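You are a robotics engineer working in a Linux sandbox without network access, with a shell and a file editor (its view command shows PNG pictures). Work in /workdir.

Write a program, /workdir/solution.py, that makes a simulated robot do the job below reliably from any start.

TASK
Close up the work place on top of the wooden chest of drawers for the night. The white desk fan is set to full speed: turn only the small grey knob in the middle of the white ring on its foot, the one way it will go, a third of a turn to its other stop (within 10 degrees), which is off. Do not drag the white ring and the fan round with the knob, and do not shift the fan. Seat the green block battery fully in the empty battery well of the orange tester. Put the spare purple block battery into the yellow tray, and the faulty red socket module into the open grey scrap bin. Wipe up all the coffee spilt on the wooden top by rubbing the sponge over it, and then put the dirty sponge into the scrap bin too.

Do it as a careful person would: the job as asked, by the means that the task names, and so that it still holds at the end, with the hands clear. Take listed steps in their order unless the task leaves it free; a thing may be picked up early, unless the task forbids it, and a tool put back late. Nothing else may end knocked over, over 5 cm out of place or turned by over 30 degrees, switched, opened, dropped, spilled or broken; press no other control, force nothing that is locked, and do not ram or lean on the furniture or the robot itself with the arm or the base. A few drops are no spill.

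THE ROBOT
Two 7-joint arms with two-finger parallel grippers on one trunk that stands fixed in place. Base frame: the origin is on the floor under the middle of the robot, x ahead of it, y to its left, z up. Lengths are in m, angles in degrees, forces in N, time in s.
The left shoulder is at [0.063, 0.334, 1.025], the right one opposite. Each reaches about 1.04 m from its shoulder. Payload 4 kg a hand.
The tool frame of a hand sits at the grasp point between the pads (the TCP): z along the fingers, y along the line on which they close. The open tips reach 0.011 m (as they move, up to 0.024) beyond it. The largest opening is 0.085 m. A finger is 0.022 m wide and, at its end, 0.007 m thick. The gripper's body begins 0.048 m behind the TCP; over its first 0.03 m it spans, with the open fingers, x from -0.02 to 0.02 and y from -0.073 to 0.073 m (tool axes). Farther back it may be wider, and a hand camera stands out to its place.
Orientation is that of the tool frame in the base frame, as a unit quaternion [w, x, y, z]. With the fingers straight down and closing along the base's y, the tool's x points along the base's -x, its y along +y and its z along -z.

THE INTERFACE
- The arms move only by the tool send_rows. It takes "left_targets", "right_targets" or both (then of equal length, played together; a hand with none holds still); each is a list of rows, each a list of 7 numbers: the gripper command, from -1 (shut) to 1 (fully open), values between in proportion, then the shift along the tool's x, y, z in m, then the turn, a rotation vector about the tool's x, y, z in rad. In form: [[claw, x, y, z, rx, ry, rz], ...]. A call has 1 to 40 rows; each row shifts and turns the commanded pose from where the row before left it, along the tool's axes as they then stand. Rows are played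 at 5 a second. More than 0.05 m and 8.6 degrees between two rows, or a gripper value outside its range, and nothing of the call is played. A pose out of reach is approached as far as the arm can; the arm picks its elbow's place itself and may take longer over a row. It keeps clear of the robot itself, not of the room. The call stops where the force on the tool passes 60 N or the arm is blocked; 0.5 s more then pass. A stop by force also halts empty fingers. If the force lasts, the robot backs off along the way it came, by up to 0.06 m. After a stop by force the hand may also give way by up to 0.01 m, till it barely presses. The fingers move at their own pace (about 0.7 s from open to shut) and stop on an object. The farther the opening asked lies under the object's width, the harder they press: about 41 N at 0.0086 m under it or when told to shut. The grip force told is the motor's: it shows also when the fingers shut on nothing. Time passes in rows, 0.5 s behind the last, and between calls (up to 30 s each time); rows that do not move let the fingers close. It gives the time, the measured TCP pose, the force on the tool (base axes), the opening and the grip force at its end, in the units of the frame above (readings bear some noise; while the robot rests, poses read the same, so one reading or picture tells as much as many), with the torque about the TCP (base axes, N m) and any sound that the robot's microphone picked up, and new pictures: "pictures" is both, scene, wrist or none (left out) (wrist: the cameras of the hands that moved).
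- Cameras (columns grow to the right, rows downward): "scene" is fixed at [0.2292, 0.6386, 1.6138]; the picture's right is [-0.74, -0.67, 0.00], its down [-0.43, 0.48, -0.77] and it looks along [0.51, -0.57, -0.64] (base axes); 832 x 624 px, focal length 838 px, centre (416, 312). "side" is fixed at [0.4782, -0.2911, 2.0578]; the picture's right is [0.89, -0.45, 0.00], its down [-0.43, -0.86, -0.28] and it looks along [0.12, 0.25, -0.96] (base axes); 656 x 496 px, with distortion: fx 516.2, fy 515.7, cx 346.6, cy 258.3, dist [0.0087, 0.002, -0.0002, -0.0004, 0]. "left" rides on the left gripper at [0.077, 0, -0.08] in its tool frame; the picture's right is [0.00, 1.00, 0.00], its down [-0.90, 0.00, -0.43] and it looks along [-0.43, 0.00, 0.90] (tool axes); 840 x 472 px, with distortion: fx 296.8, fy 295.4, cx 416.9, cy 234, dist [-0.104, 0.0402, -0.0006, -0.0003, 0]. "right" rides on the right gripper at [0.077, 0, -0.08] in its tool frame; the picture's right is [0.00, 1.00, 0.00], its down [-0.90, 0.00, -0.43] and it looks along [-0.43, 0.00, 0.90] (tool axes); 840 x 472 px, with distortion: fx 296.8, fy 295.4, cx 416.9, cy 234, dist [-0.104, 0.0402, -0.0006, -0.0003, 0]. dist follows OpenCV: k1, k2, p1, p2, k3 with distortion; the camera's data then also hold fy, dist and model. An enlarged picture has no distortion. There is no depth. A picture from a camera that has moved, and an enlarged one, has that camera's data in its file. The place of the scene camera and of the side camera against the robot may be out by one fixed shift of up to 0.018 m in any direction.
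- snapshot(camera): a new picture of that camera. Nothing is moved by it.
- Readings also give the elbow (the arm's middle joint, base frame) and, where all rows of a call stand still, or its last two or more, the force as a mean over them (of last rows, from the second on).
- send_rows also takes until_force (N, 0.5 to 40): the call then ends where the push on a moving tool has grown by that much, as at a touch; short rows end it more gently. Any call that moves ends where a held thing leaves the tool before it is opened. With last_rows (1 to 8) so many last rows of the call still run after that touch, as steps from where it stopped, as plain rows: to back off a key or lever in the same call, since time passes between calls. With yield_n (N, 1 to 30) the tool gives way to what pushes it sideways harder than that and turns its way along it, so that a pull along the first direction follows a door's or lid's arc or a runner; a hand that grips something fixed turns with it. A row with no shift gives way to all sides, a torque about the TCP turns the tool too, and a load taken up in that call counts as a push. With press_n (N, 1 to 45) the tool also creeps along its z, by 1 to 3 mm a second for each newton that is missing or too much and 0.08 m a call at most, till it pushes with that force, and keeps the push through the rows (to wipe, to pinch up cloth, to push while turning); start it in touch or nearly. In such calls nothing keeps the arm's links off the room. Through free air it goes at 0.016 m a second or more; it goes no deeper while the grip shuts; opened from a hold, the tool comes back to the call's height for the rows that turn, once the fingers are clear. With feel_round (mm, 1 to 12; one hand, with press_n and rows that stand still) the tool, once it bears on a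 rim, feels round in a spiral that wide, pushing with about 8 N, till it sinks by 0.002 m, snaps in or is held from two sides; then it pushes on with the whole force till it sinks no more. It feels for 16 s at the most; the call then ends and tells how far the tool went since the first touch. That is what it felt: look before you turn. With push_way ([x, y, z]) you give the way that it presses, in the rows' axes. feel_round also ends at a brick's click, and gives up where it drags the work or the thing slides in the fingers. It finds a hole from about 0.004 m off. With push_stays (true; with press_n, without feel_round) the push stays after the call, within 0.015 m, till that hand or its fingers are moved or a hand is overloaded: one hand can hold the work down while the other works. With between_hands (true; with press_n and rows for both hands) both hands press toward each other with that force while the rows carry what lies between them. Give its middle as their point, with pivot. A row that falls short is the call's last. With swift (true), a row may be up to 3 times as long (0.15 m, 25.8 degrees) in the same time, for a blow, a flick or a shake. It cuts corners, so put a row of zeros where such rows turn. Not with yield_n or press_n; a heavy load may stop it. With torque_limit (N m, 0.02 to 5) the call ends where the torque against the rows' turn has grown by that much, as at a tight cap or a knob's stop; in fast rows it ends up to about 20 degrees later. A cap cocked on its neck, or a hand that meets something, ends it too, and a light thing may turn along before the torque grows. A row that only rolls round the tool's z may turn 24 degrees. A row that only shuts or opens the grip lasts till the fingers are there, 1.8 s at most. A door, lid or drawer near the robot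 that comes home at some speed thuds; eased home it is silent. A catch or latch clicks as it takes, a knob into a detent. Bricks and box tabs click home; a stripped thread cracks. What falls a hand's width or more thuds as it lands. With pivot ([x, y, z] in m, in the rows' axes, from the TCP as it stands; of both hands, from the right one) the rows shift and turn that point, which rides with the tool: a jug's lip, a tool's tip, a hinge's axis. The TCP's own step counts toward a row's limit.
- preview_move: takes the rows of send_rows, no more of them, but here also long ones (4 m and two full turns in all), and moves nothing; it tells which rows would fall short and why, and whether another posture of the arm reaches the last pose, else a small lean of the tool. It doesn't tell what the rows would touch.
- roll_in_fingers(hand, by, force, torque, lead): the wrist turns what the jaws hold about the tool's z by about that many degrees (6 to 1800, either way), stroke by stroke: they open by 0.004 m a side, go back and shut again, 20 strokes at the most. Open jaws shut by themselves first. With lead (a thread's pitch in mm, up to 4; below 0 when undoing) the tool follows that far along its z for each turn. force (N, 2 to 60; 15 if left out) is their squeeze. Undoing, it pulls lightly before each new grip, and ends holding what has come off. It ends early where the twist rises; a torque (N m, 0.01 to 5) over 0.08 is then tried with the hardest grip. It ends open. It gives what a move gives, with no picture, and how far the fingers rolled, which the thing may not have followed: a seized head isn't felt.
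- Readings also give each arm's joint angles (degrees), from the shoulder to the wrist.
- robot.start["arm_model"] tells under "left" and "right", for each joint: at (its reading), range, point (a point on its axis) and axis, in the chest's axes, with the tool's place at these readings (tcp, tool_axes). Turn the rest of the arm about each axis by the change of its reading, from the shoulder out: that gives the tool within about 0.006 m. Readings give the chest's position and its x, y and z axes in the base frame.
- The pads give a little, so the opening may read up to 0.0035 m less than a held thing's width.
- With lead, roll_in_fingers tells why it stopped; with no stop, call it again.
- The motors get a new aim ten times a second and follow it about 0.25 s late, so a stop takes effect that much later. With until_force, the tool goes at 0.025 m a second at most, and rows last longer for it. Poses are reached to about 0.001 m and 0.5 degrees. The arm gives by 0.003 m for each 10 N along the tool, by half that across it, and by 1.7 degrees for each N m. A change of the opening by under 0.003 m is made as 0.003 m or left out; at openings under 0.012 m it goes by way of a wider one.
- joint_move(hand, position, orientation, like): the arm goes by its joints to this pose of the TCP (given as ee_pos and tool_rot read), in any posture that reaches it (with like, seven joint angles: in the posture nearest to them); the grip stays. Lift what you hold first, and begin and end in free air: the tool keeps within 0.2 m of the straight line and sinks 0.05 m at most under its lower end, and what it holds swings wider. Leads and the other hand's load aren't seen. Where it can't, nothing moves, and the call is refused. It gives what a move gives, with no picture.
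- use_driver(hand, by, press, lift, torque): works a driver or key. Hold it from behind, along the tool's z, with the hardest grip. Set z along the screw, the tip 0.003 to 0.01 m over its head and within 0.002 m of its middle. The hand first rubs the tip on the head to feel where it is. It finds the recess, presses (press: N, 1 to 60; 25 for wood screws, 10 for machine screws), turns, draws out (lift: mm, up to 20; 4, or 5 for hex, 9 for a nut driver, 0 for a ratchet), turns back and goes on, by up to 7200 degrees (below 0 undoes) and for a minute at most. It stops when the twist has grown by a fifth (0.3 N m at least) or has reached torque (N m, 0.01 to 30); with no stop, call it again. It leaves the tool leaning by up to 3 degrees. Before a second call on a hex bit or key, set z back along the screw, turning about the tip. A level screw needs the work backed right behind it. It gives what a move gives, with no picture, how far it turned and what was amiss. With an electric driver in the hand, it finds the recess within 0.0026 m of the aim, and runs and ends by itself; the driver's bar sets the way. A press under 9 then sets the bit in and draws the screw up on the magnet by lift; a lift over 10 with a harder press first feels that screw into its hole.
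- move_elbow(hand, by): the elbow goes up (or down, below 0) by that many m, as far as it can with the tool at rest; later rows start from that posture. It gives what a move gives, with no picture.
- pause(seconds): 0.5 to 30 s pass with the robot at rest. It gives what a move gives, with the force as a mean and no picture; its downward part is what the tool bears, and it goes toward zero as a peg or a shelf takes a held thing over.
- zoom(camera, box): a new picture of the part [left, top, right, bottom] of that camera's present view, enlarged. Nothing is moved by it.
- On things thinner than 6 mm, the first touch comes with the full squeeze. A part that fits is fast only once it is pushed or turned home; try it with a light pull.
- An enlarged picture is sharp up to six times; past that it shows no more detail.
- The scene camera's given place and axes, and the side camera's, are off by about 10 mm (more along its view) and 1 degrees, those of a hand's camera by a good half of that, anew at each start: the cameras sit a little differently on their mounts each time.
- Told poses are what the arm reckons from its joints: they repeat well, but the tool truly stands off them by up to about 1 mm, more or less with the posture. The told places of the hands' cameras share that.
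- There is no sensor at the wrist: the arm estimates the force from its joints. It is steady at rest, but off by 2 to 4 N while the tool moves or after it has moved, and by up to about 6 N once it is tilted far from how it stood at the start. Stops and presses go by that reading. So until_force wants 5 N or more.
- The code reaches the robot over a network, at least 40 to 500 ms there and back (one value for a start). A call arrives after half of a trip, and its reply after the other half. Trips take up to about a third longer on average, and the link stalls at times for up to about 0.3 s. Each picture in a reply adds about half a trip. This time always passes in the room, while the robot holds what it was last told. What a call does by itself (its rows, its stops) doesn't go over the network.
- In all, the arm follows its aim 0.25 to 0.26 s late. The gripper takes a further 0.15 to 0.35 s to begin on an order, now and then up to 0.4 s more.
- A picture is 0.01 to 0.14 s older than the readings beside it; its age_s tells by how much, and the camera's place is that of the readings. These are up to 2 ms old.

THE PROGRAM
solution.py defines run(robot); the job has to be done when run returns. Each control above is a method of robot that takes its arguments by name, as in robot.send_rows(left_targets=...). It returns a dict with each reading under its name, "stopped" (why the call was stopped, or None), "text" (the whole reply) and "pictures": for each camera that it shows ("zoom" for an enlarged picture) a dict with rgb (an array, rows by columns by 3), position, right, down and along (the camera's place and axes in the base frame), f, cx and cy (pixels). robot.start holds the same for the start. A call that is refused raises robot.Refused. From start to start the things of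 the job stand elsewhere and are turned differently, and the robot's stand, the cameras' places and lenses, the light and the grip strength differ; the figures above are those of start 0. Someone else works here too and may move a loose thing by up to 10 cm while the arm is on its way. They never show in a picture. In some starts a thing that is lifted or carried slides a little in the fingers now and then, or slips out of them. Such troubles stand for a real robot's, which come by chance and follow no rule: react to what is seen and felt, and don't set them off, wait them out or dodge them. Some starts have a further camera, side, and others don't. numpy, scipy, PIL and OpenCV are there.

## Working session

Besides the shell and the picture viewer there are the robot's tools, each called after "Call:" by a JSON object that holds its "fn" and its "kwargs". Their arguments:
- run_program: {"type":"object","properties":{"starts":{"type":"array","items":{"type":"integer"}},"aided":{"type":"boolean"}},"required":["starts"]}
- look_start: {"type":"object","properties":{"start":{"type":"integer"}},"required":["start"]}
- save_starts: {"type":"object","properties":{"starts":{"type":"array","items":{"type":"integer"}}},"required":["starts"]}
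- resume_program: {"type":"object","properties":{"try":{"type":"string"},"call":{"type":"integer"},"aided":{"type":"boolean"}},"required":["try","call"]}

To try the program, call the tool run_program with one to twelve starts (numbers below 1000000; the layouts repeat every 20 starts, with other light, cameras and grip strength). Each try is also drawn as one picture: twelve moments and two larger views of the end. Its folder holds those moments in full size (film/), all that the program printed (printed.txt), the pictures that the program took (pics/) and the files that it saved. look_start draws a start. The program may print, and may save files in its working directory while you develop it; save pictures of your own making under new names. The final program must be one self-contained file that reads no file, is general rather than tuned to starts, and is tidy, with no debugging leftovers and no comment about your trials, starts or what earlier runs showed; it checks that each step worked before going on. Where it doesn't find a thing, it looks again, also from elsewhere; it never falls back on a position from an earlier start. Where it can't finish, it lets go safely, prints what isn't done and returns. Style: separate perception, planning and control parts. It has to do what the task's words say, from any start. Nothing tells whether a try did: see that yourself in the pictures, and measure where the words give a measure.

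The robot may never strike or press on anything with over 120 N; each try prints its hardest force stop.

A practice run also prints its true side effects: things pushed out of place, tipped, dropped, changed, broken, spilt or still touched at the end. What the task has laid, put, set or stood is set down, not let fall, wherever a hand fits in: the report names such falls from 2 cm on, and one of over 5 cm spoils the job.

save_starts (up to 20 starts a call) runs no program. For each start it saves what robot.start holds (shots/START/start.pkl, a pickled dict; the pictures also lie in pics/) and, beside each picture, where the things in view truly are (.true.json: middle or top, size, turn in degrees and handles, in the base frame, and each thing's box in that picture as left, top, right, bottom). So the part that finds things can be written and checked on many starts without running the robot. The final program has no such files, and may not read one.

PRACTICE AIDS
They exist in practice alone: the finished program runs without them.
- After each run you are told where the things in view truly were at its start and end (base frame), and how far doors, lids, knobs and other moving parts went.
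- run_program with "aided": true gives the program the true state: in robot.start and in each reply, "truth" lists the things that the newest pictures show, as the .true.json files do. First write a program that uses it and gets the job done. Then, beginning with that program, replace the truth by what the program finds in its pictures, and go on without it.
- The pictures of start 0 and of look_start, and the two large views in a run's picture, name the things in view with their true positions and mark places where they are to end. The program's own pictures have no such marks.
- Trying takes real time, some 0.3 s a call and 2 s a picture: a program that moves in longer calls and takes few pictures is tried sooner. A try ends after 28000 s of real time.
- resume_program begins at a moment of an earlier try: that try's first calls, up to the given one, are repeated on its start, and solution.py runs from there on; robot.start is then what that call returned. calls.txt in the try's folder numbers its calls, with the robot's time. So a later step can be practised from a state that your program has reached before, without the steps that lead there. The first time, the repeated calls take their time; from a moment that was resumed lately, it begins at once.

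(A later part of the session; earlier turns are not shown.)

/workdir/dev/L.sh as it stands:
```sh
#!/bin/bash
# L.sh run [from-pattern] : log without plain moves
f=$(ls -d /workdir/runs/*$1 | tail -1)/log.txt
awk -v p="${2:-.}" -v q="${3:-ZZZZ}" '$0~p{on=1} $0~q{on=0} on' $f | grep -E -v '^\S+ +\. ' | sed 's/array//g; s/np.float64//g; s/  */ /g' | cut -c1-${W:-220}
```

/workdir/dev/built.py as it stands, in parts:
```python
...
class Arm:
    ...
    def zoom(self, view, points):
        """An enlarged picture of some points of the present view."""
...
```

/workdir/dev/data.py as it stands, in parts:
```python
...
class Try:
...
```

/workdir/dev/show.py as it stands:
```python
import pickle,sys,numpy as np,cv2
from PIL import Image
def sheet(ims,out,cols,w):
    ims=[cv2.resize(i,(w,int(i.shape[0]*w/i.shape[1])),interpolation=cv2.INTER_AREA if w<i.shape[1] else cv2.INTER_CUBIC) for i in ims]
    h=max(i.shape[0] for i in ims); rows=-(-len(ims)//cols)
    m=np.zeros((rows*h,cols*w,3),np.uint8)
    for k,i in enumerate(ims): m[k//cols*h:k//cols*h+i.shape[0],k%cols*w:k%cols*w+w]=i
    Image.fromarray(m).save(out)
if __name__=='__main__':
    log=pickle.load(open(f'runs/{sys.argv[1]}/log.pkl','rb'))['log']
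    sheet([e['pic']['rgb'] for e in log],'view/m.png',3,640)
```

```bash
cd /workdir; cat src/d_control.py; cat dev/tail.py
```

```text
# ======================================================================================
# Control
# ======================================================================================

MOST_ROWS = 40
SQUEEZE = 0.008
GUARD = 10.0


class Arm:
    """One arm with its gripper and its camera."""

    def __init__(self, robot, side, readings):
        self.robot, self.side, self.readings = robot, side, readings
        self.mount = Mount(robot.start, side)
        self.aim, self.asked = self.pose, FULL_OPENING
        self.load, self.grasp = None, None
        self.lens = self.view_of(robot.start['pictures'][side])

    @property
    def pose(self):
        return pose_of(self.readings, self.side)

    @property
    def opening(self):
        return self.readings[self.side + '_gripper_width']

    @property
    def gripping(self):
        return self.readings[self.side + '_grip_force'] > 0.7

    def spheres(self):
        hand = np.vstack([hand_spheres(width) for width in (self.opening, max(self.asked, 0.0))])
        return np.vstack([hand, box_spheres(self.grasp.held, self.load.size)]) if self.load else hand

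    # ---- Moving ----

    def send(self, poses, **options):
        """Sends tool poses as the rows of one call; tells whether the arm was stopped."""
        claw = np.clip(2 * self.asked / FULL_OPENING - 1, -1, 1)
        steps = inverse(np.vstack([self.aim[None], poses[:-1]])) @ poses
        turns = Rotation.from_matrix(steps[:, :3, :3]).as_rotvec()
        rows = np.column_stack([np.full(len(poses), claw), steps[:, :3, 3], turns]).tolist()
        reply = self.robot.send_rows(**{self.side + '_targets': rows}, **options)
        self.readings.update(reply)
        self.aim = self.pose if reply['stopped'] else poses[-1]
        return bool(reply['stopped'])

    def play(self, poses, **options):
        """Moves through tool poses, minding the load; tells whether the arm was stopped."""
        for first in range(0, len(poses), MOST_ROWS):
            stopped = self.send(np.array(poses[first:first + MOST_ROWS]), **options)
            if stopped and self.load:
                self.send(self.aim[None])
            if self.load and not self.gripping:
                kind, self.load = self.load, None
                raise Slipped(f'the {kind.name} slipped out of the fingers')
            if stopped:
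                return True
        return False

    def move(self, end, step=0.02):
        """A straight move where nothing should be in the way."""
        if self.play(interpolate(self.side, self.aim, end, step)):
            raise Trouble('the hand was stopped on its way')

    def feel(self, end, force=GUARD):
        """A slow straight move that ends at a touch; tells whether there was one."""
        return self.play(interpolate(self.side, self.aim, end, 0.004, 2.0), until_force=force)

    def travel(self, end, scene):
        """A move through the air round whatever is in the way."""
        beyond = scene.table.low[0] + 0.04 if self.load else -np.inf
        self.follow(route(self.side, self.aim, end, self.spheres(), scene.solids([self.load]), beyond)[1:])

    def follow(self, waypoints):
        poses = [self.aim]
        for waypoint in waypoints:
            if differ(poses[-1], waypoint, 0.0005, 0.3):
                poses += [*chain(self.side, [poses[-1], waypoint], 0.03 if self.load else 0.04, 7.0), waypoint]
        if self.play(poses[1:] or poses):
            raise Trouble('the hand was stopped on its way')
        wanted = SHOULDER[self.side] + elbow_offset(self.side, self.pose)
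        if length(wanted - self.readings[self.side + '_elbow']) > 0.08:
            self.readings.update(self.robot.move_elbow(hand=self.side, by=0.3))
            self.aim = self.pose
        self.settle(waypoints[-1])

    def settle(self, target, tolerance=0.0012):
        """Corrects what the tool is off its target."""
        for _ in range(3):
            if not differ(self.pose, target, tolerance, 0.7):
                return
            self.aim = self.pose
            self.move(target)
        if differ(self.pose, target, 0.004, 2.0):
            raise Trouble('the hand does not reach its place')

    def withdraw(self, table):
        """Draws the hand back along its fingers till it is clear of the small things on the top."""
        low = table.height + 0.085 - self.aim[2, 3]
        if low > 0:
            self.move(within_reach(self.side, backed(self.aim, min(low / max(-self.aim[2, 2], 0.1), 0.08))))

    # ---- Gripping ----

    def set_opening(self, width):
        self.asked = min(width, FULL_OPENING)
        self.play([self.aim])

    def close_on(self, kind, grasp):
        """Closes the fingers; tells whether they hold something as wide as the thing."""
        expected = grip_opening(kind, grasp.width)
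        self.set_opening(expected if kind is SPONGE else expected - SQUEEZE)
        if self.gripping and -0.006 < self.opening - expected < 0.004:
            self.load, self.grasp = kind, grasp
        return self.load is not None

    def let_go(self, room):
        self.load = None
        self.set_opening(self.grasp.width + room)

    # ---- Looking ----

    def hidden(self):
        """What stands in the camera's way, in the tool frame."""
        load = [hull_of(self.grasp.held, np.add(self.load.size, 4 * self.load.tolerance))] if self.load else []
        return hand_outline(self.opening) + load

    def view_of(self, picture, gains=None):
        return View(picture, self.pose[:3, 3], self.mount, self.hidden(), gains)

    def look(self):
        return self.view_of(self.robot.snapshot(camera=self.side)['pictures'][self.side])

    def zoom(self, view, points):
        """An enlarged picture of some points of the present view."""
        pixels, size = view.pixels(points), np.array(view.open.shape[::-1])
        half = np.minimum(np.maximum(np.ptp(pixels, axis=0) / 2 + 12, (70, 40)), size / 2)
        middle = np.clip((pixels.min(axis=0) + pixels.max(axis=0)) / 2, half, size - half)
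        box = [int(value) for value in (*(middle - half), *(middle + half))]
        return self.view_of(self.robot.zoom(camera=self.side, box=box)['pictures']['zoom'], view.gains)


# ---------------- DEV TAIL ----------------
import pickle, time, traceback
np.set_printoptions(suppress=True, linewidth=200, precision=4)
LOG = open('log.txt', 'w'); TRUTH = {}; PICS = []; NOW = {}
def say(*a): print(f"[{NOW.get('clock',0):.0f}|{NOW.get('n',0)}]", *a, file=LOG, flush=True)
def note_truth(rep):
    for t in rep.get('truth') or []:
        if 'centre' in t: TRUTH.setdefault(t['name'], {})
    for n in {t['name'] for t in rep.get('truth') or [] if 'centre' in t}:
        TRUTH[n] = [t for t in rep['truth'] if t['name'] == n and 'centre' in t]
TN = {'green battery':'block battery','purple battery':'block battery','red module':'socket module','sponge':'sponge','tray':'parts tray','scrap bin':'scrap bin'}
def truth_of(kind, p):
    ts = [t for n, l in TRUTH.items() for t in l if n == TN.get(kind.name) or (kind is TESTER and n.endswith('tester'))]
    return min(ts, key=lambda t: length(np.array(t['centre']) - p), default=None)
def tyaw(t):
    if 'yaw' in t: return t['yaw']
    c = np.array(t['corners']); return heading(max(c[1]-c[0], c[2]-c[1], key=length))
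def versus(kind, pose):
    t = truth_of(kind, pose[:3, 3])
    if t is None: return pose[:3, 3].round(3), round(float(heading(pose[:, 0])))
    return 'err', ((pose[:3, 3] - t['centre']) * 1000).round(1), round(float(wrap(heading(pose[:, 0]) - tyaw(t), 180)), 1), 'tilt', t.get('tilt')
def delta(a, b):
    return ((a[:3, 3] - b[:3, 3]) * 1000).round(1), np.degrees(Rotation.from_matrix(a[:3, :3] @ b[:3, :3].T).as_rotvec()).round(1)
def true_held(arm):
    p = arm.pose @ arm.grasp.held; t = truth_of(arm.load, p[:3, 3])
    if t is None: return None
    return ((np.array(t['centre']) - p[:3, 3]) @ arm.pose[:3, :3] * 1000).round(1), 'tilt', t.get('tilt'), round(float(np.degrees(np.arccos(min(1, abs(p[2, 2]))))))
def true_low(kind):
    if not NOW.get('aided'): return ''
    a = NOW['job'].arms[NOW['side']]; note_truth(NOW['robot'].r.snapshot(camera=a.side)); NOW['n'] += 1
    t = truth_of(kind, a.pose[:3, 3])
    return t and {k: t[k] for k in t if k in ('centre', 'tilt', 'yaw', 'foot_top_z', 'top_z')}
def describe(t):
    if t is None: return 'NONE'
    h = t.grasp.held
    return f"{type(t.goal).__name__} {t.grasp.side} w{t.grasp.width*1000:.0f} p{np.degrees(np.arccos(min(1,abs(h[2,2])))):.0f} sk{t.grasp.skew} L{np.degrees(np.arccos(min(1,-t.release.pose[2,2]))):.0f} c{t.cost*1000:.0f} f{t.release.fall*1000:.0f} at {t.release.pose[:3,3].round(3)}"
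class Spy:
    def __init__(s, r): s.r = r; s.start = r.start; s.Refused = r.Refused
    def __getattr__(s, name):
        def call(**k):
            NOW['n'] = NOW.get('n', 0) + 1
            rep = getattr(s.r, name)(**k); NOW['clock'] = rep.get('clock', NOW.get('clock', 0)); note_truth(rep)
            h = k.get('hand') or k.get('camera') or ('left' if 'left_targets' in k else 'right'); NOW['side'] = h
            if name not in ('snapshot', 'zoom'):
                snd = [w for w in ('click', 'thud', 'crack') if w in rep['text']]
                say('   .', name[:4], h[0], len(k.get(h + '_targets', [])), np.round(rep[h + '_ee_pos'], 4), np.round(rep[h + '_joint angles']).astype(int), rep[h + '_wrist_force'], rep[h + '_gripper_width'], rep[h + '_grip_force'], 'STOP ' + rep['stopped'] if rep['stopped'] else '', *snd)
            return rep
        return call
_View = View.__init__
def _vinit(s, picture, position, mount, hidden, gains=None):
    _View(s, picture, position, mount, hidden, gains); s.n = NOW.get('n')
    j = NOW['job']
    if not hasattr(j, 'scene'): return
    a = [a for a in j.arms.values() if a.mount is mount][0]
    PICS.append(dict(n=s.n, side=a.side, hidden=hidden, pic={**picture, 'rgb': cv2.imencode('.png', picture['rgb'])[1]}, pos=position, w=a.opening, gains=gains, load=a.load and a.load.name, held=a.load and a.grasp.held,
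                     poses={k.name: p for k, p in j.scene.poses.items()} if j.scene else None, truth={k: list(v) for k, v in TRUTH.items()}))
View.__init__ = _vinit
_Job = Job.__init__
def _jinit(s, robot): NOW['job'] = s; _Job(s, robot)
Job.__init__ = _jinit
_run = run
def run(robot):
    NOW['robot'] = Spy(robot); NOW['aided'] = 'truth' in robot.start; note_truth(robot.start); t0 = time.time(); c0 = time.process_time()
    try: _run(NOW['robot'])
    except Exception: say(traceback.format_exc()); print(traceback.format_exc()[-600:])
    j = NOW['job']; sc = j.scene; say('real', round(time.time() - t0), 'cpu', round(time.process_time() - c0))
    pickle.dump(dict(pics=PICS, start={**robot.start, 'pictures': {h: {**robot.start['pictures'][h], 'rgb': None} for h in SIDES}}, mounts={h: a.mount.pose for h, a in j.arms.items()},
                     scene=sc and dict(table=vars(sc.table), fan=sc.fan, clutter=sc.clutter, tray_contents=sc.tray_contents)), open('log.pkl', 'wb'))
```

```bash
cd /workdir; sed -n 318,395p src/c_planning.py; W=200 dev/L.sh 164 'put the sponge'; W=200 dev/L.sh 169 'put the sponge'
```

```text
            rise = gap + 0.011 * abs(rotation[2, 0]) - 0.006 * rotation[2, 2] - size[up] / 2
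            point = pose[:3, 3] + share * slack * pose[:3, along] + rise * Z
            held = inverse(frame(point - (tip - 0.006) * rotation[:, 2], rotation)) @ pose
            touching = (np.abs(carry(inverse(held), pad + tip * Z)) < size / 2).all(axis=1).sum() * 4e-6
            deepest = carry(held, box_corners(-size / 2, size / 2))[:, 2].min()
            if touching > 0.9e-4 and deepest > -0.04 and rotation[2, 0] > -0.55:
                cost = (0.005 * (pitch / 60) ** 2 + 0.003 * abs(share) + 0.008 * (width > size[along])
                        + 0.006 * max(-rotation[2, 0], 0))
                grasps.append(Grasp(held, width, cost + 20 * max(2.4e-4 - touching, 0),
                                    room=0.014 if kind is SPONGE else FINGER_ROOM))
    return sorted(grasps, key=lambda grasp: grasp.cost)


def lift_way(tool):
    """The way out of a grasp: back along the fingers, and more upward the flatter they lie."""
    return np.array([*(-tool[:2, 2] * min(-2 * tool[2, 2], 1.0)), max(-tool[2, 2], 0.5)])


def working_spheres(kind, width, room):
    """The hand opened some room wider than a thing, and its tips once they have closed on it."""
    closed = hand_spheres(grip_opening(kind, width))
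    return np.vstack([hand_spheres(min(width + room, FULL_OPENING)), closed[closed[:, 2] > closed[:, 2].max() - 0.008]])


def take_costs(side, kind, poses, grasps, scene):
    """The cost of each grasp (columns) on a thing at each of some poses (rows)."""
    tools = poses[:, None] @ inverse(np.array([grasp.held for grasp in grasps]))
    flat, solids = tools.reshape(-1, 4, 4), scene.solids([kind])
    cost = np.maximum(strain(side, flat), strain(side, backed(flat, 0.03))).reshape(tools.shape[:2])
    cost[~np.isfinite(strain(side, within_reach(side, backed(flat, HOVER)))).reshape(cost.shape)] = np.inf
    widths = np.array([grasp.width for grasp in grasps])
    for width in set(widths):
        spheres = working_spheres(kind, width, grasps[0].room)
        for back in (0.0, 0.015, 0.035, HOVER):
            alive = np.isfinite(cost) & (widths == width)
            cost[alive] += tightness(clearance(backed(tools[alive], back), spheres, solids, 0.006)) / (1 + 99 * back)
    return cost + scene.misgivings(tools) + [grasp.cost for grasp in grasps]


def flat_releases(goal, side, grasps, places, place_costs, scene, rise):
    """For each grasp, the best of some places to lay the thing down in, coming from above."""
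    releases, solids = [], scene.solids([goal.kind])
    for grasp in grasps:
        tools = places @ inverse(grasp.held)
        cost = place_costs + scene.misgivings(tools) + np.maximum(strain(side, tools), strain(side, shifted(tools, rise * Z)))
        best = np.argsort(cost)[:40]
        best = best[np.isfinite(cost[best])]
        spheres = working_spheres(goal.kind, grasp.width, goal.room)
        for share in (0.0, 0.4, 1.0):
            cost[best] += tightness(clearance(shifted(tools[best], share * rise * Z), spheres, solids, 0.006)) / 2
            best = best[np.isfinite(cost[best])]
        k = best[cost[best].argmin()] if len(best) else None
        releases.append(None if k is None else Release(tools[k], shifted(tools[k], rise * Z), cost[k]))
    return releases


def lying(kind, grasps_from, xs, ys, level, yaws):
    """Poses of a thing that rests on the same face as in another pose."""
    x, y, yaw = (values.ravel() for values in np.meshgrid(xs, ys, yaws))
    rise = np.abs(grasps_from[2, :3]) @ kind.size / 2
    return frame(np.column_stack([x, y, np.full(len(x), level + rise)]), spin(Z, yaw) @ grasps_from[:3, :3])


class Goal:
    """Where a thing is to go: the grasps that suit it, and how it is let go there."""
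    container, room, stand_off = None, RELEASE_ROOM, 0.06

    def __init__(self, kind):
        self.kind = kind

    def leeway(self, release):
        """How far above its release the hand may let go if it meets something on the way."""
        return 0.014

    def grasps(self, pose):
        return grasps_of(self.kind, pose)

    def releases(self, side, grasps, pose, scene):
[320|197] ===== put the sponge into the scrap bin
[320|197] plan on IntoBin left w60 p24 sk0 L31 c12 f17 at [0.874 0.152 0.893]
[328|200] relocate scrap bin 2.5 (([2.8, 0.4, 0. ]), ([0. , 0. , 0.9]))
[328|200] seen scrap bin ('err', ([-0.5, -0.4, 0.7]), -0.2, 'tilt', 0)
[339|203] release True (([0.9, 3.4, 5.8]), ([ 0.1, -0. , -0.3])) fall 17 {'centre': [0.885, 0.146, 0.878], 'top_z': 0.903}
[344|206] after {'centre': [0.871, 0.151, 1.005], 'top_z': 1.038}
[344|207] in bin sponge 3.15
[349|209] real 1066 cpu 20
[287|169] ===== put the sponge into the scrap bin
[287|169] plan on IntoBin left w60 p0 sk0 L18 c8 f15 at [0.812 0.272 0.889]
[294|171] relocate scrap bin 2.1 (([-1.4, -0.2, 0. ]), ([0. , 0. , 0.2]))
[294|171] seen scrap bin ('err', ([-0.3, 0.2, 0.5]), -0.1, 'tilt', 0)
[305|175] release True (([ 0. , -1.1, 6.4]), ([-0.5, 0.3, 0.1])) fall 15 {'centre': [0.818, 0.271, 0.872], 'top_z': 0.899}
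[310|178] after {'centre': [0.819, 0.279, 0.995], 'top_z': 1.024}
[310|179] in bin sponge 7.93
[314|181] real 852 cpu 17
```

```bash
cd /workdir; grep -n "def lies_in_bin" -A32 src/b2_things.py; for s in 160 164 165 166 168 169 170 171 173 175 176 179; do echo "== $s"; grep -E "TROUBLE|SLIP|MISSED|NOTICED|coffee left|Traceback" runs/014_start$s/log.txt | cut -c1-170; done
```

```text
372:def lies_in_bin(kind, view, pose):
373-    """Whether a view shows a thing's colour low down in the bin."""
374-    half = np.array(BIN.size) / 2
375-    opening, bottom = (view.region(carry(pose, box_corners((*-half[:2], low), (*half[:2], high))))
376-                       for low, high in ((half[2], half[2]), (-half[2], 0.0)))
377-    coloured = (is_red(view) if kind is MODULE else hue_in(view, 45, 160)) & (view.sat > 0.4) & (view.val > 0.1)
378-    pixels = cv2.erode((opening & bottom & coloured & (view.open > 0)).astype(np.uint8), np.ones((3, 3))).sum()
379-    area = pixels * (length(pose[:3, 3] - half[2] * Z - view.eye) / view.focal[0]) ** 2
380-    say('   in bin', kind.name, round(area / (kind.size[1] * kind.size[2]), 2))
381-    return area > 0.25 * kind.size[1] * kind.size[2]
382-
383-
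384-def slid(held, moves):
385-    """A held thing's pose after it has slid along x and z and turned between the pads."""
386-    pad = frame(0.012 * Z)
387-    return pad @ frame(moves * (1, 0, 1), spin(Y, 1500 * moves[..., 1])) @ inverse(pad) @ held
388-
389-
390-def find_held(kind, before, held, view):
391-    """A thing's pose in the tool frame, by matching its face against a view from when it was taken."""
392-    inside = [(0.004 - side / 2, side / 2 - 0.002) for side in kind.size[:2]]
393-    face = level_grid(np.sign((before.tool @ held)[2, 2]) * kind.size[2] / 2, 0.0006, inside)
394-
395-    def patterns(source, moves):
396-        points = carry(source.tool @ slid(held, moves), face.reshape(-1, 3))
397-        grey = np.log(source.sample(source.colour, points).mean(axis=-1) + 10).reshape(-1, *face.shape[:2])
398-        fine = (grey - gaussian_filter(grey, (0, 4, 4))).reshape(len(moves), -1)
399-        return fine / (length(fine)[:, None] + 1e-9)
400-
401-    best, steps = np.zeros(3), np.array(list(itertools.product(range(-4, 5), repeat=3)))
402-    reference = patterns(before, best[None])[0]
403-    unmoved = patterns(view, best[None])[0] @ reference
404-    for scale in (0.0025, 0.0012, 0.0005, 0.0002):
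== 160
[279|164] coffee left []
== 164
[296|182] coffee left [(75, array([0.71 , 0.175, 0.84 ]))]
[320|197] coffee left []
== 165
[294|177] coffee left []
== 166
[353|217] coffee left []
[374|232] MISSED sponge 0.0743
== 168
[230|118] MISSED red module 0.0653
[262|137] SLIP red module {'centre': [0.76, -0.059, 0.849], 'yaw': 65.0, 'tilt': 0, 'foot_top_z': [0.84, 0.859]}
[428|223] coffee left []
== 169
[287|169] coffee left []
== 170
[127|65] SLIP green battery {'centre': [0.606, 0.029, 0.853], 'yaw': 106.0, 'tilt': 90, 'foot_top_z': [0.84, 0.866]}
[134|70] TROUBLE no way was found to take the green battery
[139|74] TROUBLE no way was found to take the green battery
[144|78] TROUBLE no way was found to take the green battery
[265|153] coffee left []
[289|168] MISSED sponge 0.0744
== 171
[180|98] MISSED purple battery 0.0463
[328|174] coffee left []
== 173
[327|169] coffee left []
== 175
[184|92] MISSED purple battery 0.0461
[333|173] coffee left []
== 176
[198|119] MISSED red module 0.042
[345|209] coffee left []
== 179
[274|162] coffee left []
```

```bash
cd /workdir; sed -n '/put the sponge/,$p' runs/014_start164/log.txt | cut -c1-220; sed -n '/put the sponge/,$p' runs/014_start169/log.txt | cut -c1-220; cat dev/data.py; cat dev/v.py; python3 - <<'E'
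import sys; sys.path.insert(0,'dev')
from data import *
for t in ('014_start164','014_start169'):
    print(list(Try(t).E)[-8:])
E
```

```text
[320|197] ===== put the sponge into the scrap bin
[320|197] plan on IntoBin left w60 p24 sk0 L31 c12 f17 at [0.874 0.152 0.893]
[328|198]    . send l 31 [0.8432 0.1605 1.0494] [  8  57  15  22 -32  76 -87] [0.6, -0.2, 1.2] 0.0385 5.1 
[328|199]    . send l 1 [0.8443 0.1618 1.05  ] [  8  58  15  19 -32  78 -88] [1.5, 0.0, 1.5] 0.0385 5.5 
[328|200]    relocate scrap bin 2.5 (array([2.8, 0.4, 0. ]), array([0. , 0. , 0.9]))
[328|200] seen scrap bin ('err', array([-0.5, -0.4,  0.7]), -0.2, 'tilt', 0)
[331|201]    . send l 7 [0.8516 0.1549 1.0337] [  8  61  15  16 -32  78 -88] [-0.2, -1.7, 2.3] 0.0385 5.6 
[339|202]    . send l 36 [0.875  0.1555 0.8992] [ 10  66  16  31 -36  61 -79] [0.2, -0.5, 9.7] 0.0389 7.5 
[339|203] release True (array([0.9, 3.4, 5.8]), array([ 0.1, -0. , -0.3])) fall 17 {'centre': [0.885, 0.146, 0.878], 'top_z': 0.903}
[341|204]    . send l 1 [0.8751 0.1556 0.9017] [ 10  65  16  31 -36  61 -78] [-0.8, -2.3, 1.8] 0.0703 0.0 
[344|205]    . send l 10 [0.8533 0.1563 1.033 ] [  8  61  18  16 -34  78 -88] [0.9, 1.0, 1.2] 0.0703 0.0 
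[344|206] after {'centre': [0.871, 0.151, 1.005], 'top_z': 1.038}
[344|207]    in bin sponge 3.15
[348|208]    . send l 16 [0.4911 0.422  1.1128] [-5 18 10 73 -3 90 15] [0.1, -1.1, 3.0] 0.0703 0.0 
[349|209]    . send l 1 [0.4905 0.4199 1.1094] [-5 17 10 74 -3 89 14] [1.0, -0.3, 3.9] 0.0703 0.0 
[349|209] real 1066 cpu 20
[287|169] ===== put the sponge into the scrap bin
[287|169] plan on IntoBin left w60 p0 sk0 L18 c8 f15 at [0.812 0.272 0.889]
[294|170]    . send l 27 [0.8038 0.2712 1.0483] [  8  56  16  19 -10  88  -8] [0.3, 2.4, 1.2] 0.0392 6.2 
[294|171]    relocate scrap bin 2.1 (array([-1.4, -0.2,  0. ]), array([0. , 0. , 0.2]))
[294|171] seen scrap bin ('err', array([-0.3,  0.2,  0.5]), -0.1, 'tilt', 0)
[296|172]    . send l 2 [0.8129 0.2711 1.0296] [  8  58  16  19 -10  86  -8] [0.1, 2.0, 0.6] 0.0392 6.6 
[297|173]    . send l 1 [0.8125 0.2721 1.028 ] [  8  58  15  18 -11  87  -9] [2.5, 0.9, 1.4] 0.0392 6.7 
[305|174]    . send l 36 [0.8125 0.2708 0.895 ] [ 10  58  14  44 -10  62  -7] [2.8, 2.2, 8.9] 0.0392 6.5 
[305|175] release True (array([ 0. , -1.1,  6.4]), array([-0.5,  0.3,  0.1])) fall 15 {'centre': [0.818, 0.271, 0.872], 'top_z': 0.899}
[307|176]    . send l 1 [0.8118 0.2707 0.8955] [ 10  58  14  44 -10  63  -7] [3.5, 1.4, 1.1] 0.0712 0.0 
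[310|177]    . send l 10 [0.8122 0.2723 1.0279] [  8  58  14  19 -10  86  -9] [0.5, 0.5, 1.0] 0.0712 0.1 
[310|178] after {'centre': [0.819, 0.279, 0.995], 'top_z': 1.024}
[310|179]    in bin sponge 7.93
[313|180]    . send l 11 [0.4898 0.4201 1.1088] [-3 17 13 75 -4 88 16] [2.5, 0.7, 1.4] 0.0712 0.1 
[314|181]    . send l 1 [0.4896 0.4203 1.1099] [-3 17 13 74 -4 89 16] [3.2, 0.7, 0.5] 0.0712 0.0 
[314|181] real 852 cpu 17
import pickle,glob,sys,os,time,numpy as np,importlib,cv2
np.set_printoptions(suppress=True,linewidth=200)
sys.path.insert(0,'/workdir/dev')
from show import sheet
def build():
    src=''.join(open(f).read() for f in sorted(glob.glob('/workdir/src/*.py')))
    open('/workdir/dev/built.py','w').write(src); return src
build()
import built as S
S.say=lambda *a:None; S.delta=S.versus=S.describe=S.true_low=S.true_held=lambda *a:None
RUNS=sorted(glob.glob('/workdir/runs/009_*')+glob.glob('/workdir/runs/010_*'))
def load(run,cal=True):
    d=pickle.load(open(run+'/log.pkl','rb')); M={h:S.Mount(d['start'],h) for h in('left','right')}
    if cal and os.path.exists(run+'/cal.pkl'):
        c=pickle.load(open(run+'/cal.pkl','rb'))
        for h in M: M[h].pose=c[h]
        d['z']=c['z']
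    V=[];g=None
    for e in d['log']:
        v=S.View(e['pic'],e['pos'],M[e['side']],S.hand_outline(e['w']),gains=g if e['tag'].endswith('z') else None); g=v.gains; v.tag=e['tag']; v.truth=e['truth']; V.append(v)
    T={}
    for e in [d['start']]+d['log']:
        for t in e['truth'] or []: T.setdefault((t['name'],tuple(np.round(t.get('centre',t.get('top')),2))),t)
    d.update(M=M,V=V,T=list(T.values())); return d
def tr(d,name): return [t for t in d['T'] if t['name'].endswith(name)]
KIND={k.name:k for k in (S.GREEN,S.PURPLE,S.MODULE,S.SPONGE,S.TRAY,S.TESTER,S.BIN)}
TN={'green battery':'block battery','purple battery':'block battery','red module':'socket module','sponge':'sponge','tray':'parts tray','scrap bin':'scrap bin','tester':'continuity tester'}
class Try:
    def __init__(s,tag):
        s.dir=sorted(glob.glob(f'/workdir/runs/*{tag}'))[-1]; d=s.d=pickle.load(open(s.dir+'/log.pkl','rb'))
        s.M={h:S.Mount(d['start'],h) for h in('left','right')}
        for h in s.M: s.M[h].pose=d['mounts'][h]
        s.E={e['n']:e for e in d['pics']}; s.table=S.Table(**d['scene']['table']); s.name=s.dir[-12:]
    def view(s,n):
        e=s.E[n]; v=S.View({**e['pic'],'rgb':cv2.imdecode(e['pic']['rgb'],1)},e['pos'],s.M[e['side']],e.get('hidden') or S.hand_outline(e['w']),e['gains']); v.e=e; v.n=n; return v
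    def scene(s,n):
        c=s.d['scene']; return S.Scene(s.table,c['fan'],{KIND[k]:p for k,p in s.E[n]['poses'].items()},c['clutter'],c['tray_contents'])
    def truth(s,n,kind,near):
        ts=s.E[n]['truth'].get(TN[kind.name],[]); return min(ts,key=lambda t:S.length(np.array(t['centre'])-near),default=None)
    def find(s,word):
        import re
        return [int(re.match(r'\[\d+\|(\d+)\]',l).group(1)) for l in open(s.dir+'/log.txt') if re.search(word,l)]
def draw(v,pts,col=(255,0,255),im=None):
    im=v.rgb.copy() if im is None else im
    h=cv2.convexHull(v.pixels(pts).astype(np.int32)); cv2.polylines(im,[h],True,col,1); return im
from data import *
ims=[]
for a in sys.argv[2:]:
    tag,ns=a.split(':'); T=Try(tag)
    for n in ns.split(','):
        v=T.view(int(n)); im=v.rgb.copy()
        for k,p in (v.e['poses'] or {}).items(): draw(v,S.carry(p,KIND[k].outline),im=im) if (S.carry(S.inverse(v.camera),S.carry(p,KIND[k].outline))[:,2]>0.03).all() else 0
        if v.e['load']: draw(v,S.carry(v.tool@v.e['held'],KIND[v.e['load']].outline),(0,255,255),im)
        ims.append(im)
sheet(ims,'/workdir/view/m.png',int(sys.argv[1]),1680//int(sys.argv[1]))
[144, 146, 180, 182, 195, 197, 200, 207]
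[126, 133, 136, 138, 140, 169, 171, 179]
```

```bash
cd /workdir/dev; python3 v.py 2 014_start164:200,207 014_start169:171,179
```

```text
(no output)
```

View /workdir/view/m.png

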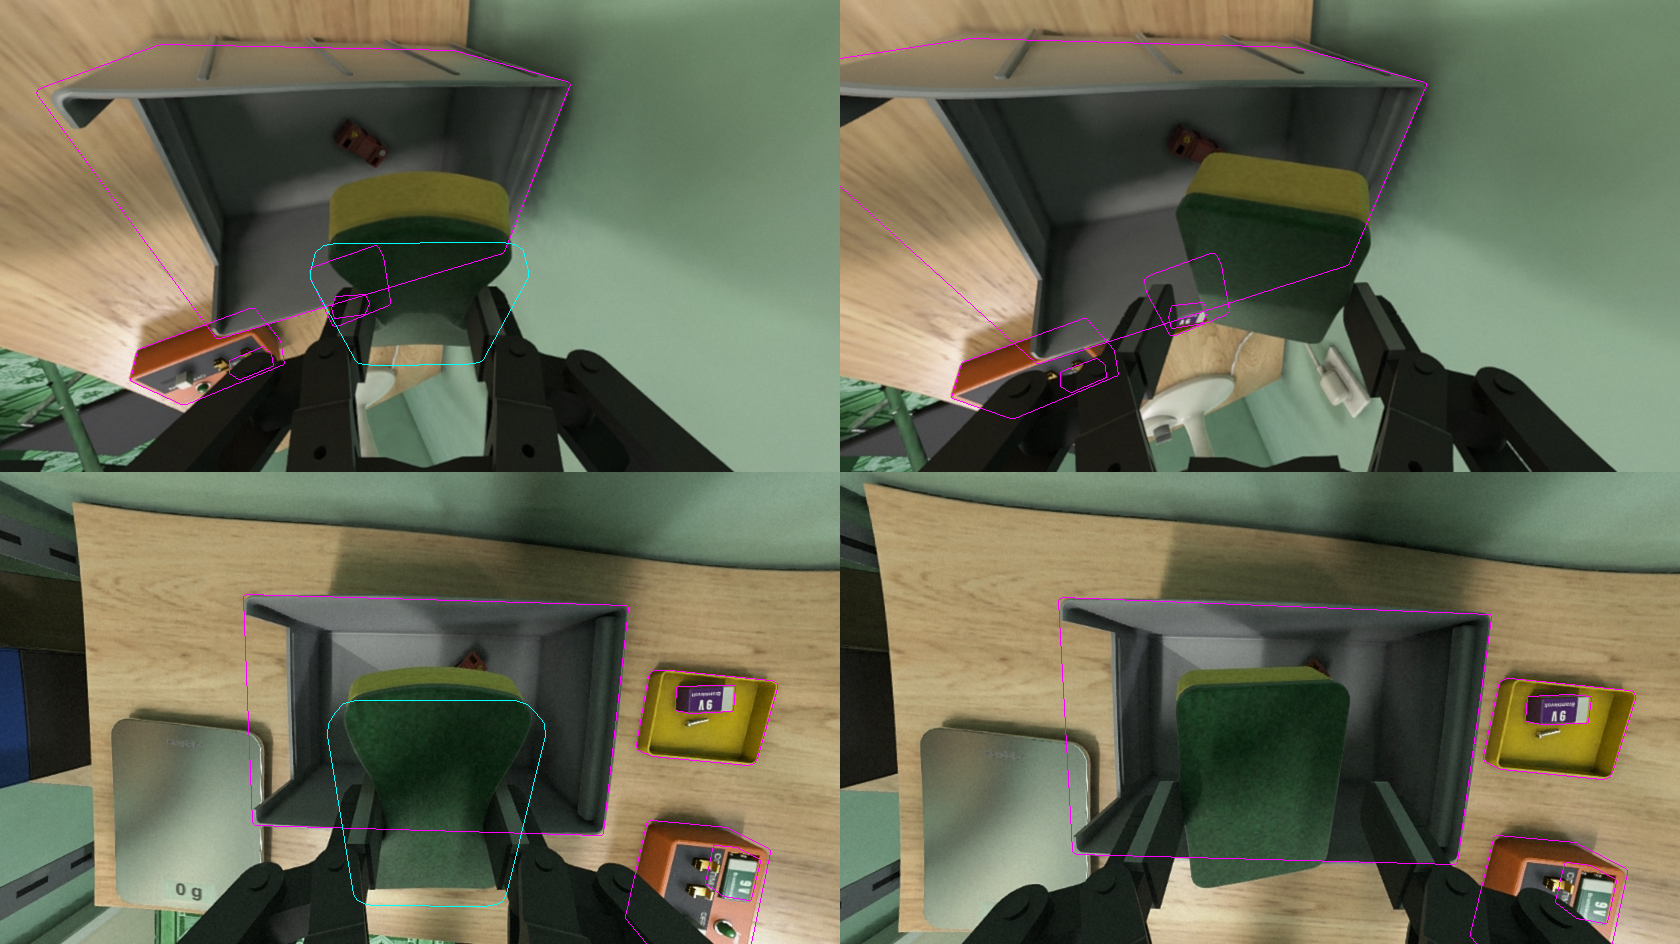

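```bash
cd /workdir; tail -12 runs/014_start169/calls.txt | cut -c1-200; tail -10 runs/014_start164/calls.txt | cut -c1-200; ls dev; ls runs/014_start169 runs/014_start169/film
```

```text
170 294.1 s send_rows
171 294.2 s snapshot
172 295.9 s send_rows
173 296.7 s send_rows
174 304.6 s send_rows
175 304.7 s snapshot
176 307.1 s send_rows
177 309.9 s send_rows
178 310.0 s snapshot
179 310.3 s snapshot
180 313.3 s send_rows
181 314.2 s send_rows
200 328.6 s snapshot
201 331.0 s send_rows
202 338.8 s send_rows
203 338.8 s snapshot
204 341.3 s send_rows
205 344.0 s send_rows
206 344.1 s snapshot
207 344.2 s snapshot
208 348.1 s send_rows
209 348.9 s send_rows
L.sh
arm.py
base.py
built.py
cal.py
cal2.py
cal_005_start0_left.pkl
cal_005_start0_right.pkl
cal_005_start6_left.pkl
cal_005_start6_right.pkl
data.py
e1.py
e2.py
e3.py
e4.py
e5.py
e6.py
ed.py
g1.py
g2.py
g3.py
g4.py
g5.py
g6.py
grid.py
lay.py
make.sh
mont.py
show.py
summ.py
survey0.py
t1.py
t10.py
t11.py
t12.py
t13.py
t14.py
t15.py
t16.py
t17.py
t2.py
t20.py
t21.py
t22.py
t23.py
t24.py
t25.py
t26.py
t27.py
t28.py
t3.py
t4.py
t5.py
t6.py
t7.py
t8.py
t9.py
tail.py
v.py
runs/014_start169:
calls.txt
film
film.png
log.pkl
log.txt
pics
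printed.txt
solution.py

runs/014_start169/film:
00_0s.png
01_20s.png
02_42s.png
03_69s.png
04_87s.png
05_106s.png
06_130s.png
07_154s.png
08_184s.png
09_233s.png
10_274s.png
11_314s.png
```

```bash
cd /workdir; cp solution.py dev/solution_014.py; cat > solution.py <<'E'
import numpy as np, cv2
def sp(rep):
    return [ {k:t[k] for k in t if k in('centre','tilt','yaw','top_z','size')} for t in rep.get('truth') or [] if t['name']=='sponge']
def shot(robot,tag):
    r=robot.snapshot(camera='left'); print(tag,sp(r))
    z=robot.zoom(camera='left',box=[250,150,600,460])['pictures']['zoom']
    cv2.imwrite(tag+'.png',z['rgb'][...,::-1])
def run(robot):
    print([t for t in robot.snapshot(camera='left').get('truth') if t['name']=='sponge'])
    shot(robot,'a0')
    r=robot.snapshot(camera='scene'); cv2.imwrite('scene.png',r['pictures']['scene']['rgb'][...,::-1])
    r=robot.pause(seconds=5); print(r['text']); shot(robot,'a1')
    r=robot.send_rows(left_targets=[[1,0,0,0,0,0,0]]); print(r['left_gripper_width']); shot(robot,'a2')
    r=robot.pause(seconds=5); shot(robot,'a3')
E
```

```text
(no output)
```

Call:
{"fn": "resume_program", "kwargs": {"try": "014_start169", "call": 177, "aided": true}}

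```text
start 169: the program ran to its end; ended at 325 s after 13 calls; force stops 0; side effects: sponge was dropped, not set down; sponge was let fall 13 cm into its place; picture: runs/015_start169/film.png
truly, at the start (base frame, m): desk fan speed dial middle [0.697, -0.363, 0.887], turned to 120.0 degrees (shut 0.0, open 120.0); block battery middle [0.639, -0.133, 0.848], turned 117.0 degrees; battery well top [0.681, -0.065, 0.86], turned 180.0 degrees; block battery middle [0.762, -0.178, 0.848], turned 24.0 degrees; parts tray middle [0.84, -0.02, 0.848], turned -90.0 degrees; socket module middle [0.575, 0.092, 0.849], turned -80.0 degrees; scrap bin middle [0.828, 0.271, 0.902], turned -176.0 degrees; sponge middle [0.604, 0.285, 0.856]
truly, at the end (base frame, m): desk fan speed dial middle [0.697, -0.363, 0.887], turned to 0.0 degrees (shut 0.0, open 120.0); block battery middle [0.679, -0.065, 0.868], turned -179.0 degrees; battery well top [0.679, -0.066, 0.86], turned 180.0 degrees; block battery middle [0.86, -0.016, 0.85], turned 98.0 degrees; parts tray middle [0.84, -0.02, 0.848], turned -90.0 degrees; socket module middle [0.858, 0.241, 0.853], turned -41.0 degrees; scrap bin middle [0.828, 0.271, 0.902], turned -176.0 degrees; sponge middle [0.831, 0.323, 0.86]; silver terminal screw middle [0.842, 0.248, 0.862], turned to 0.0 degrees (shut 0.0, open 720.0); brass terminal screw middle [0.867, 0.226, 0.862], turned to -0.0 degrees (shut 0.0, open 720.0); desk fan vanes middle [0.724, -0.371, 1.105], turned to 444771.7 degrees (shut 0.0, open 180.0); desk fan middle [0.765, -0.382, 1.039], turned -105.0 degrees; kitchen scale middle [0.67, 0.52, 0.849], turned -90.0 degrees; box screw middle [0.834, -0.019, 0.844], turned -161.0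 degrees; kitchen scale tare button middle [0.584, 0.465, 0.859], slid to -0.0 (shut 0.0, open 0.002); top left drawer unit drawer middle [0.698, 0.344, 0.675], slid to 0.0 (shut 0.0, open 0.353)
truly, parts that move: desk fan speed dial turns from 0 (shut) to 120 (open) degrees: 120 at the start, -0 to 120 on the way, 0 at the end; desk fan vanes turns from 0 (shut) to 180 (open) degrees: 104691 at the start, 104691 to 444772 on the way, 444772 at the end; kitchen scale tare button slides from 0 (shut) to 2 (open) mm: -0 at the start, -0 to -0 on the way, -0 at the end; tester switch slides from 0 (shut) to 16 (open) mm: 0 at the start, 0 to 0 on the way, 0 at the end; top left drawer unit drawer slides from 0 (shut) to 353 (open) mm: 0 at the start, 0 to 0 on the way, 0 at the end; top right drawer unit drawer slides from 0 (shut) to 353 (open) mm: 0 at the start, 0 to 0 on the way, 0 at the end; brass terminal screw turns from 0 (shut) to 720 (open) degrees: -0 at the start, -0 to -0 on the way, -0 at the end; silver terminal screw turns from 0 (shut) to 720 (open) degrees: 0 at the start, 0 to 0 on the way, 0 at the end
[{'name': 'sponge', 'centre': [0.819, 0.279, 0.995], 'corners': [[0.776, 0.243, 0.99], [0.864, 0.25, 1.01], [0.861, 0.314, 0.999], [0.768, 0.301, 1.003]], 'top_z': 1.024}]
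a0 [{'centre': [0.818, 0.278, 0.995], 'top_z': 1.024}]
clock: 316.6
left_ee_pos: [0.8121, 0.2719, 1.0281]
left_tool_rot: [-0.004, 0.987, 0.05, 0.153]
left_wrist_force: [1.0, 0.8, 0.3]
left_mean force: [0.98, 0.74, 0.36]
left_wrist_torque: [-0.11, 0.04, 0.03]
left_gripper_width: 0.0712
left_grip_force: 0.0
left_joint angles: [7.7, 57.7, 14.2, 18.7, -10.1, 86.6, -8.7]
left_elbow: [0.414, 0.288, 1.2478]
right_ee_pos: [0.4903, -0.4, 1.1101]
right_tool_rot: [-0.001, 1.0, 0.001, 0.0]
right_wrist_force: [0.8, 0.0, -1.2]
right_mean force: [0.76, 0.02, -1.18]
right_wrist_torque: [-0.03, 0.07, 0.02]
right_gripper_width: 0.0852
right_grip_force: 0.1
right_joint angles: [-12.9, 17.0, -5.0, 74.5, 1.4, 88.6, 8.2]
right_elbow: [0.178, -0.3631, 1.4269]
chest position: [-0.0002, 0.0001, 1.0248]
chest axes: [[1.0, 0.0, 0.0], [0.0, 1.0, 0.0], [0.0, 0.0, 1.0]]
a1 [{'centre': [0.818, 0.285, 0.902], 'top_z': 0.938}]
0.0852
a2 [{'centre': [0.831, 0.323, 0.86], 'top_z': 0.876}]
a3 [{'centre': [0.831, 0.323, 0.86], 'top_z': 0.876}]
```

```bash
cd /workdir; python3 - <<'E'
import sys; sys.path.insert(0,'dev')
from show import sheet
import cv2
ims=[cv2.imread(f'runs/015_start169/{n}.png')[...,::-1] for n in ('a0','scene')]
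sheet(ims,'view/m.png',2,800)
E
```

```text
(no output)
```

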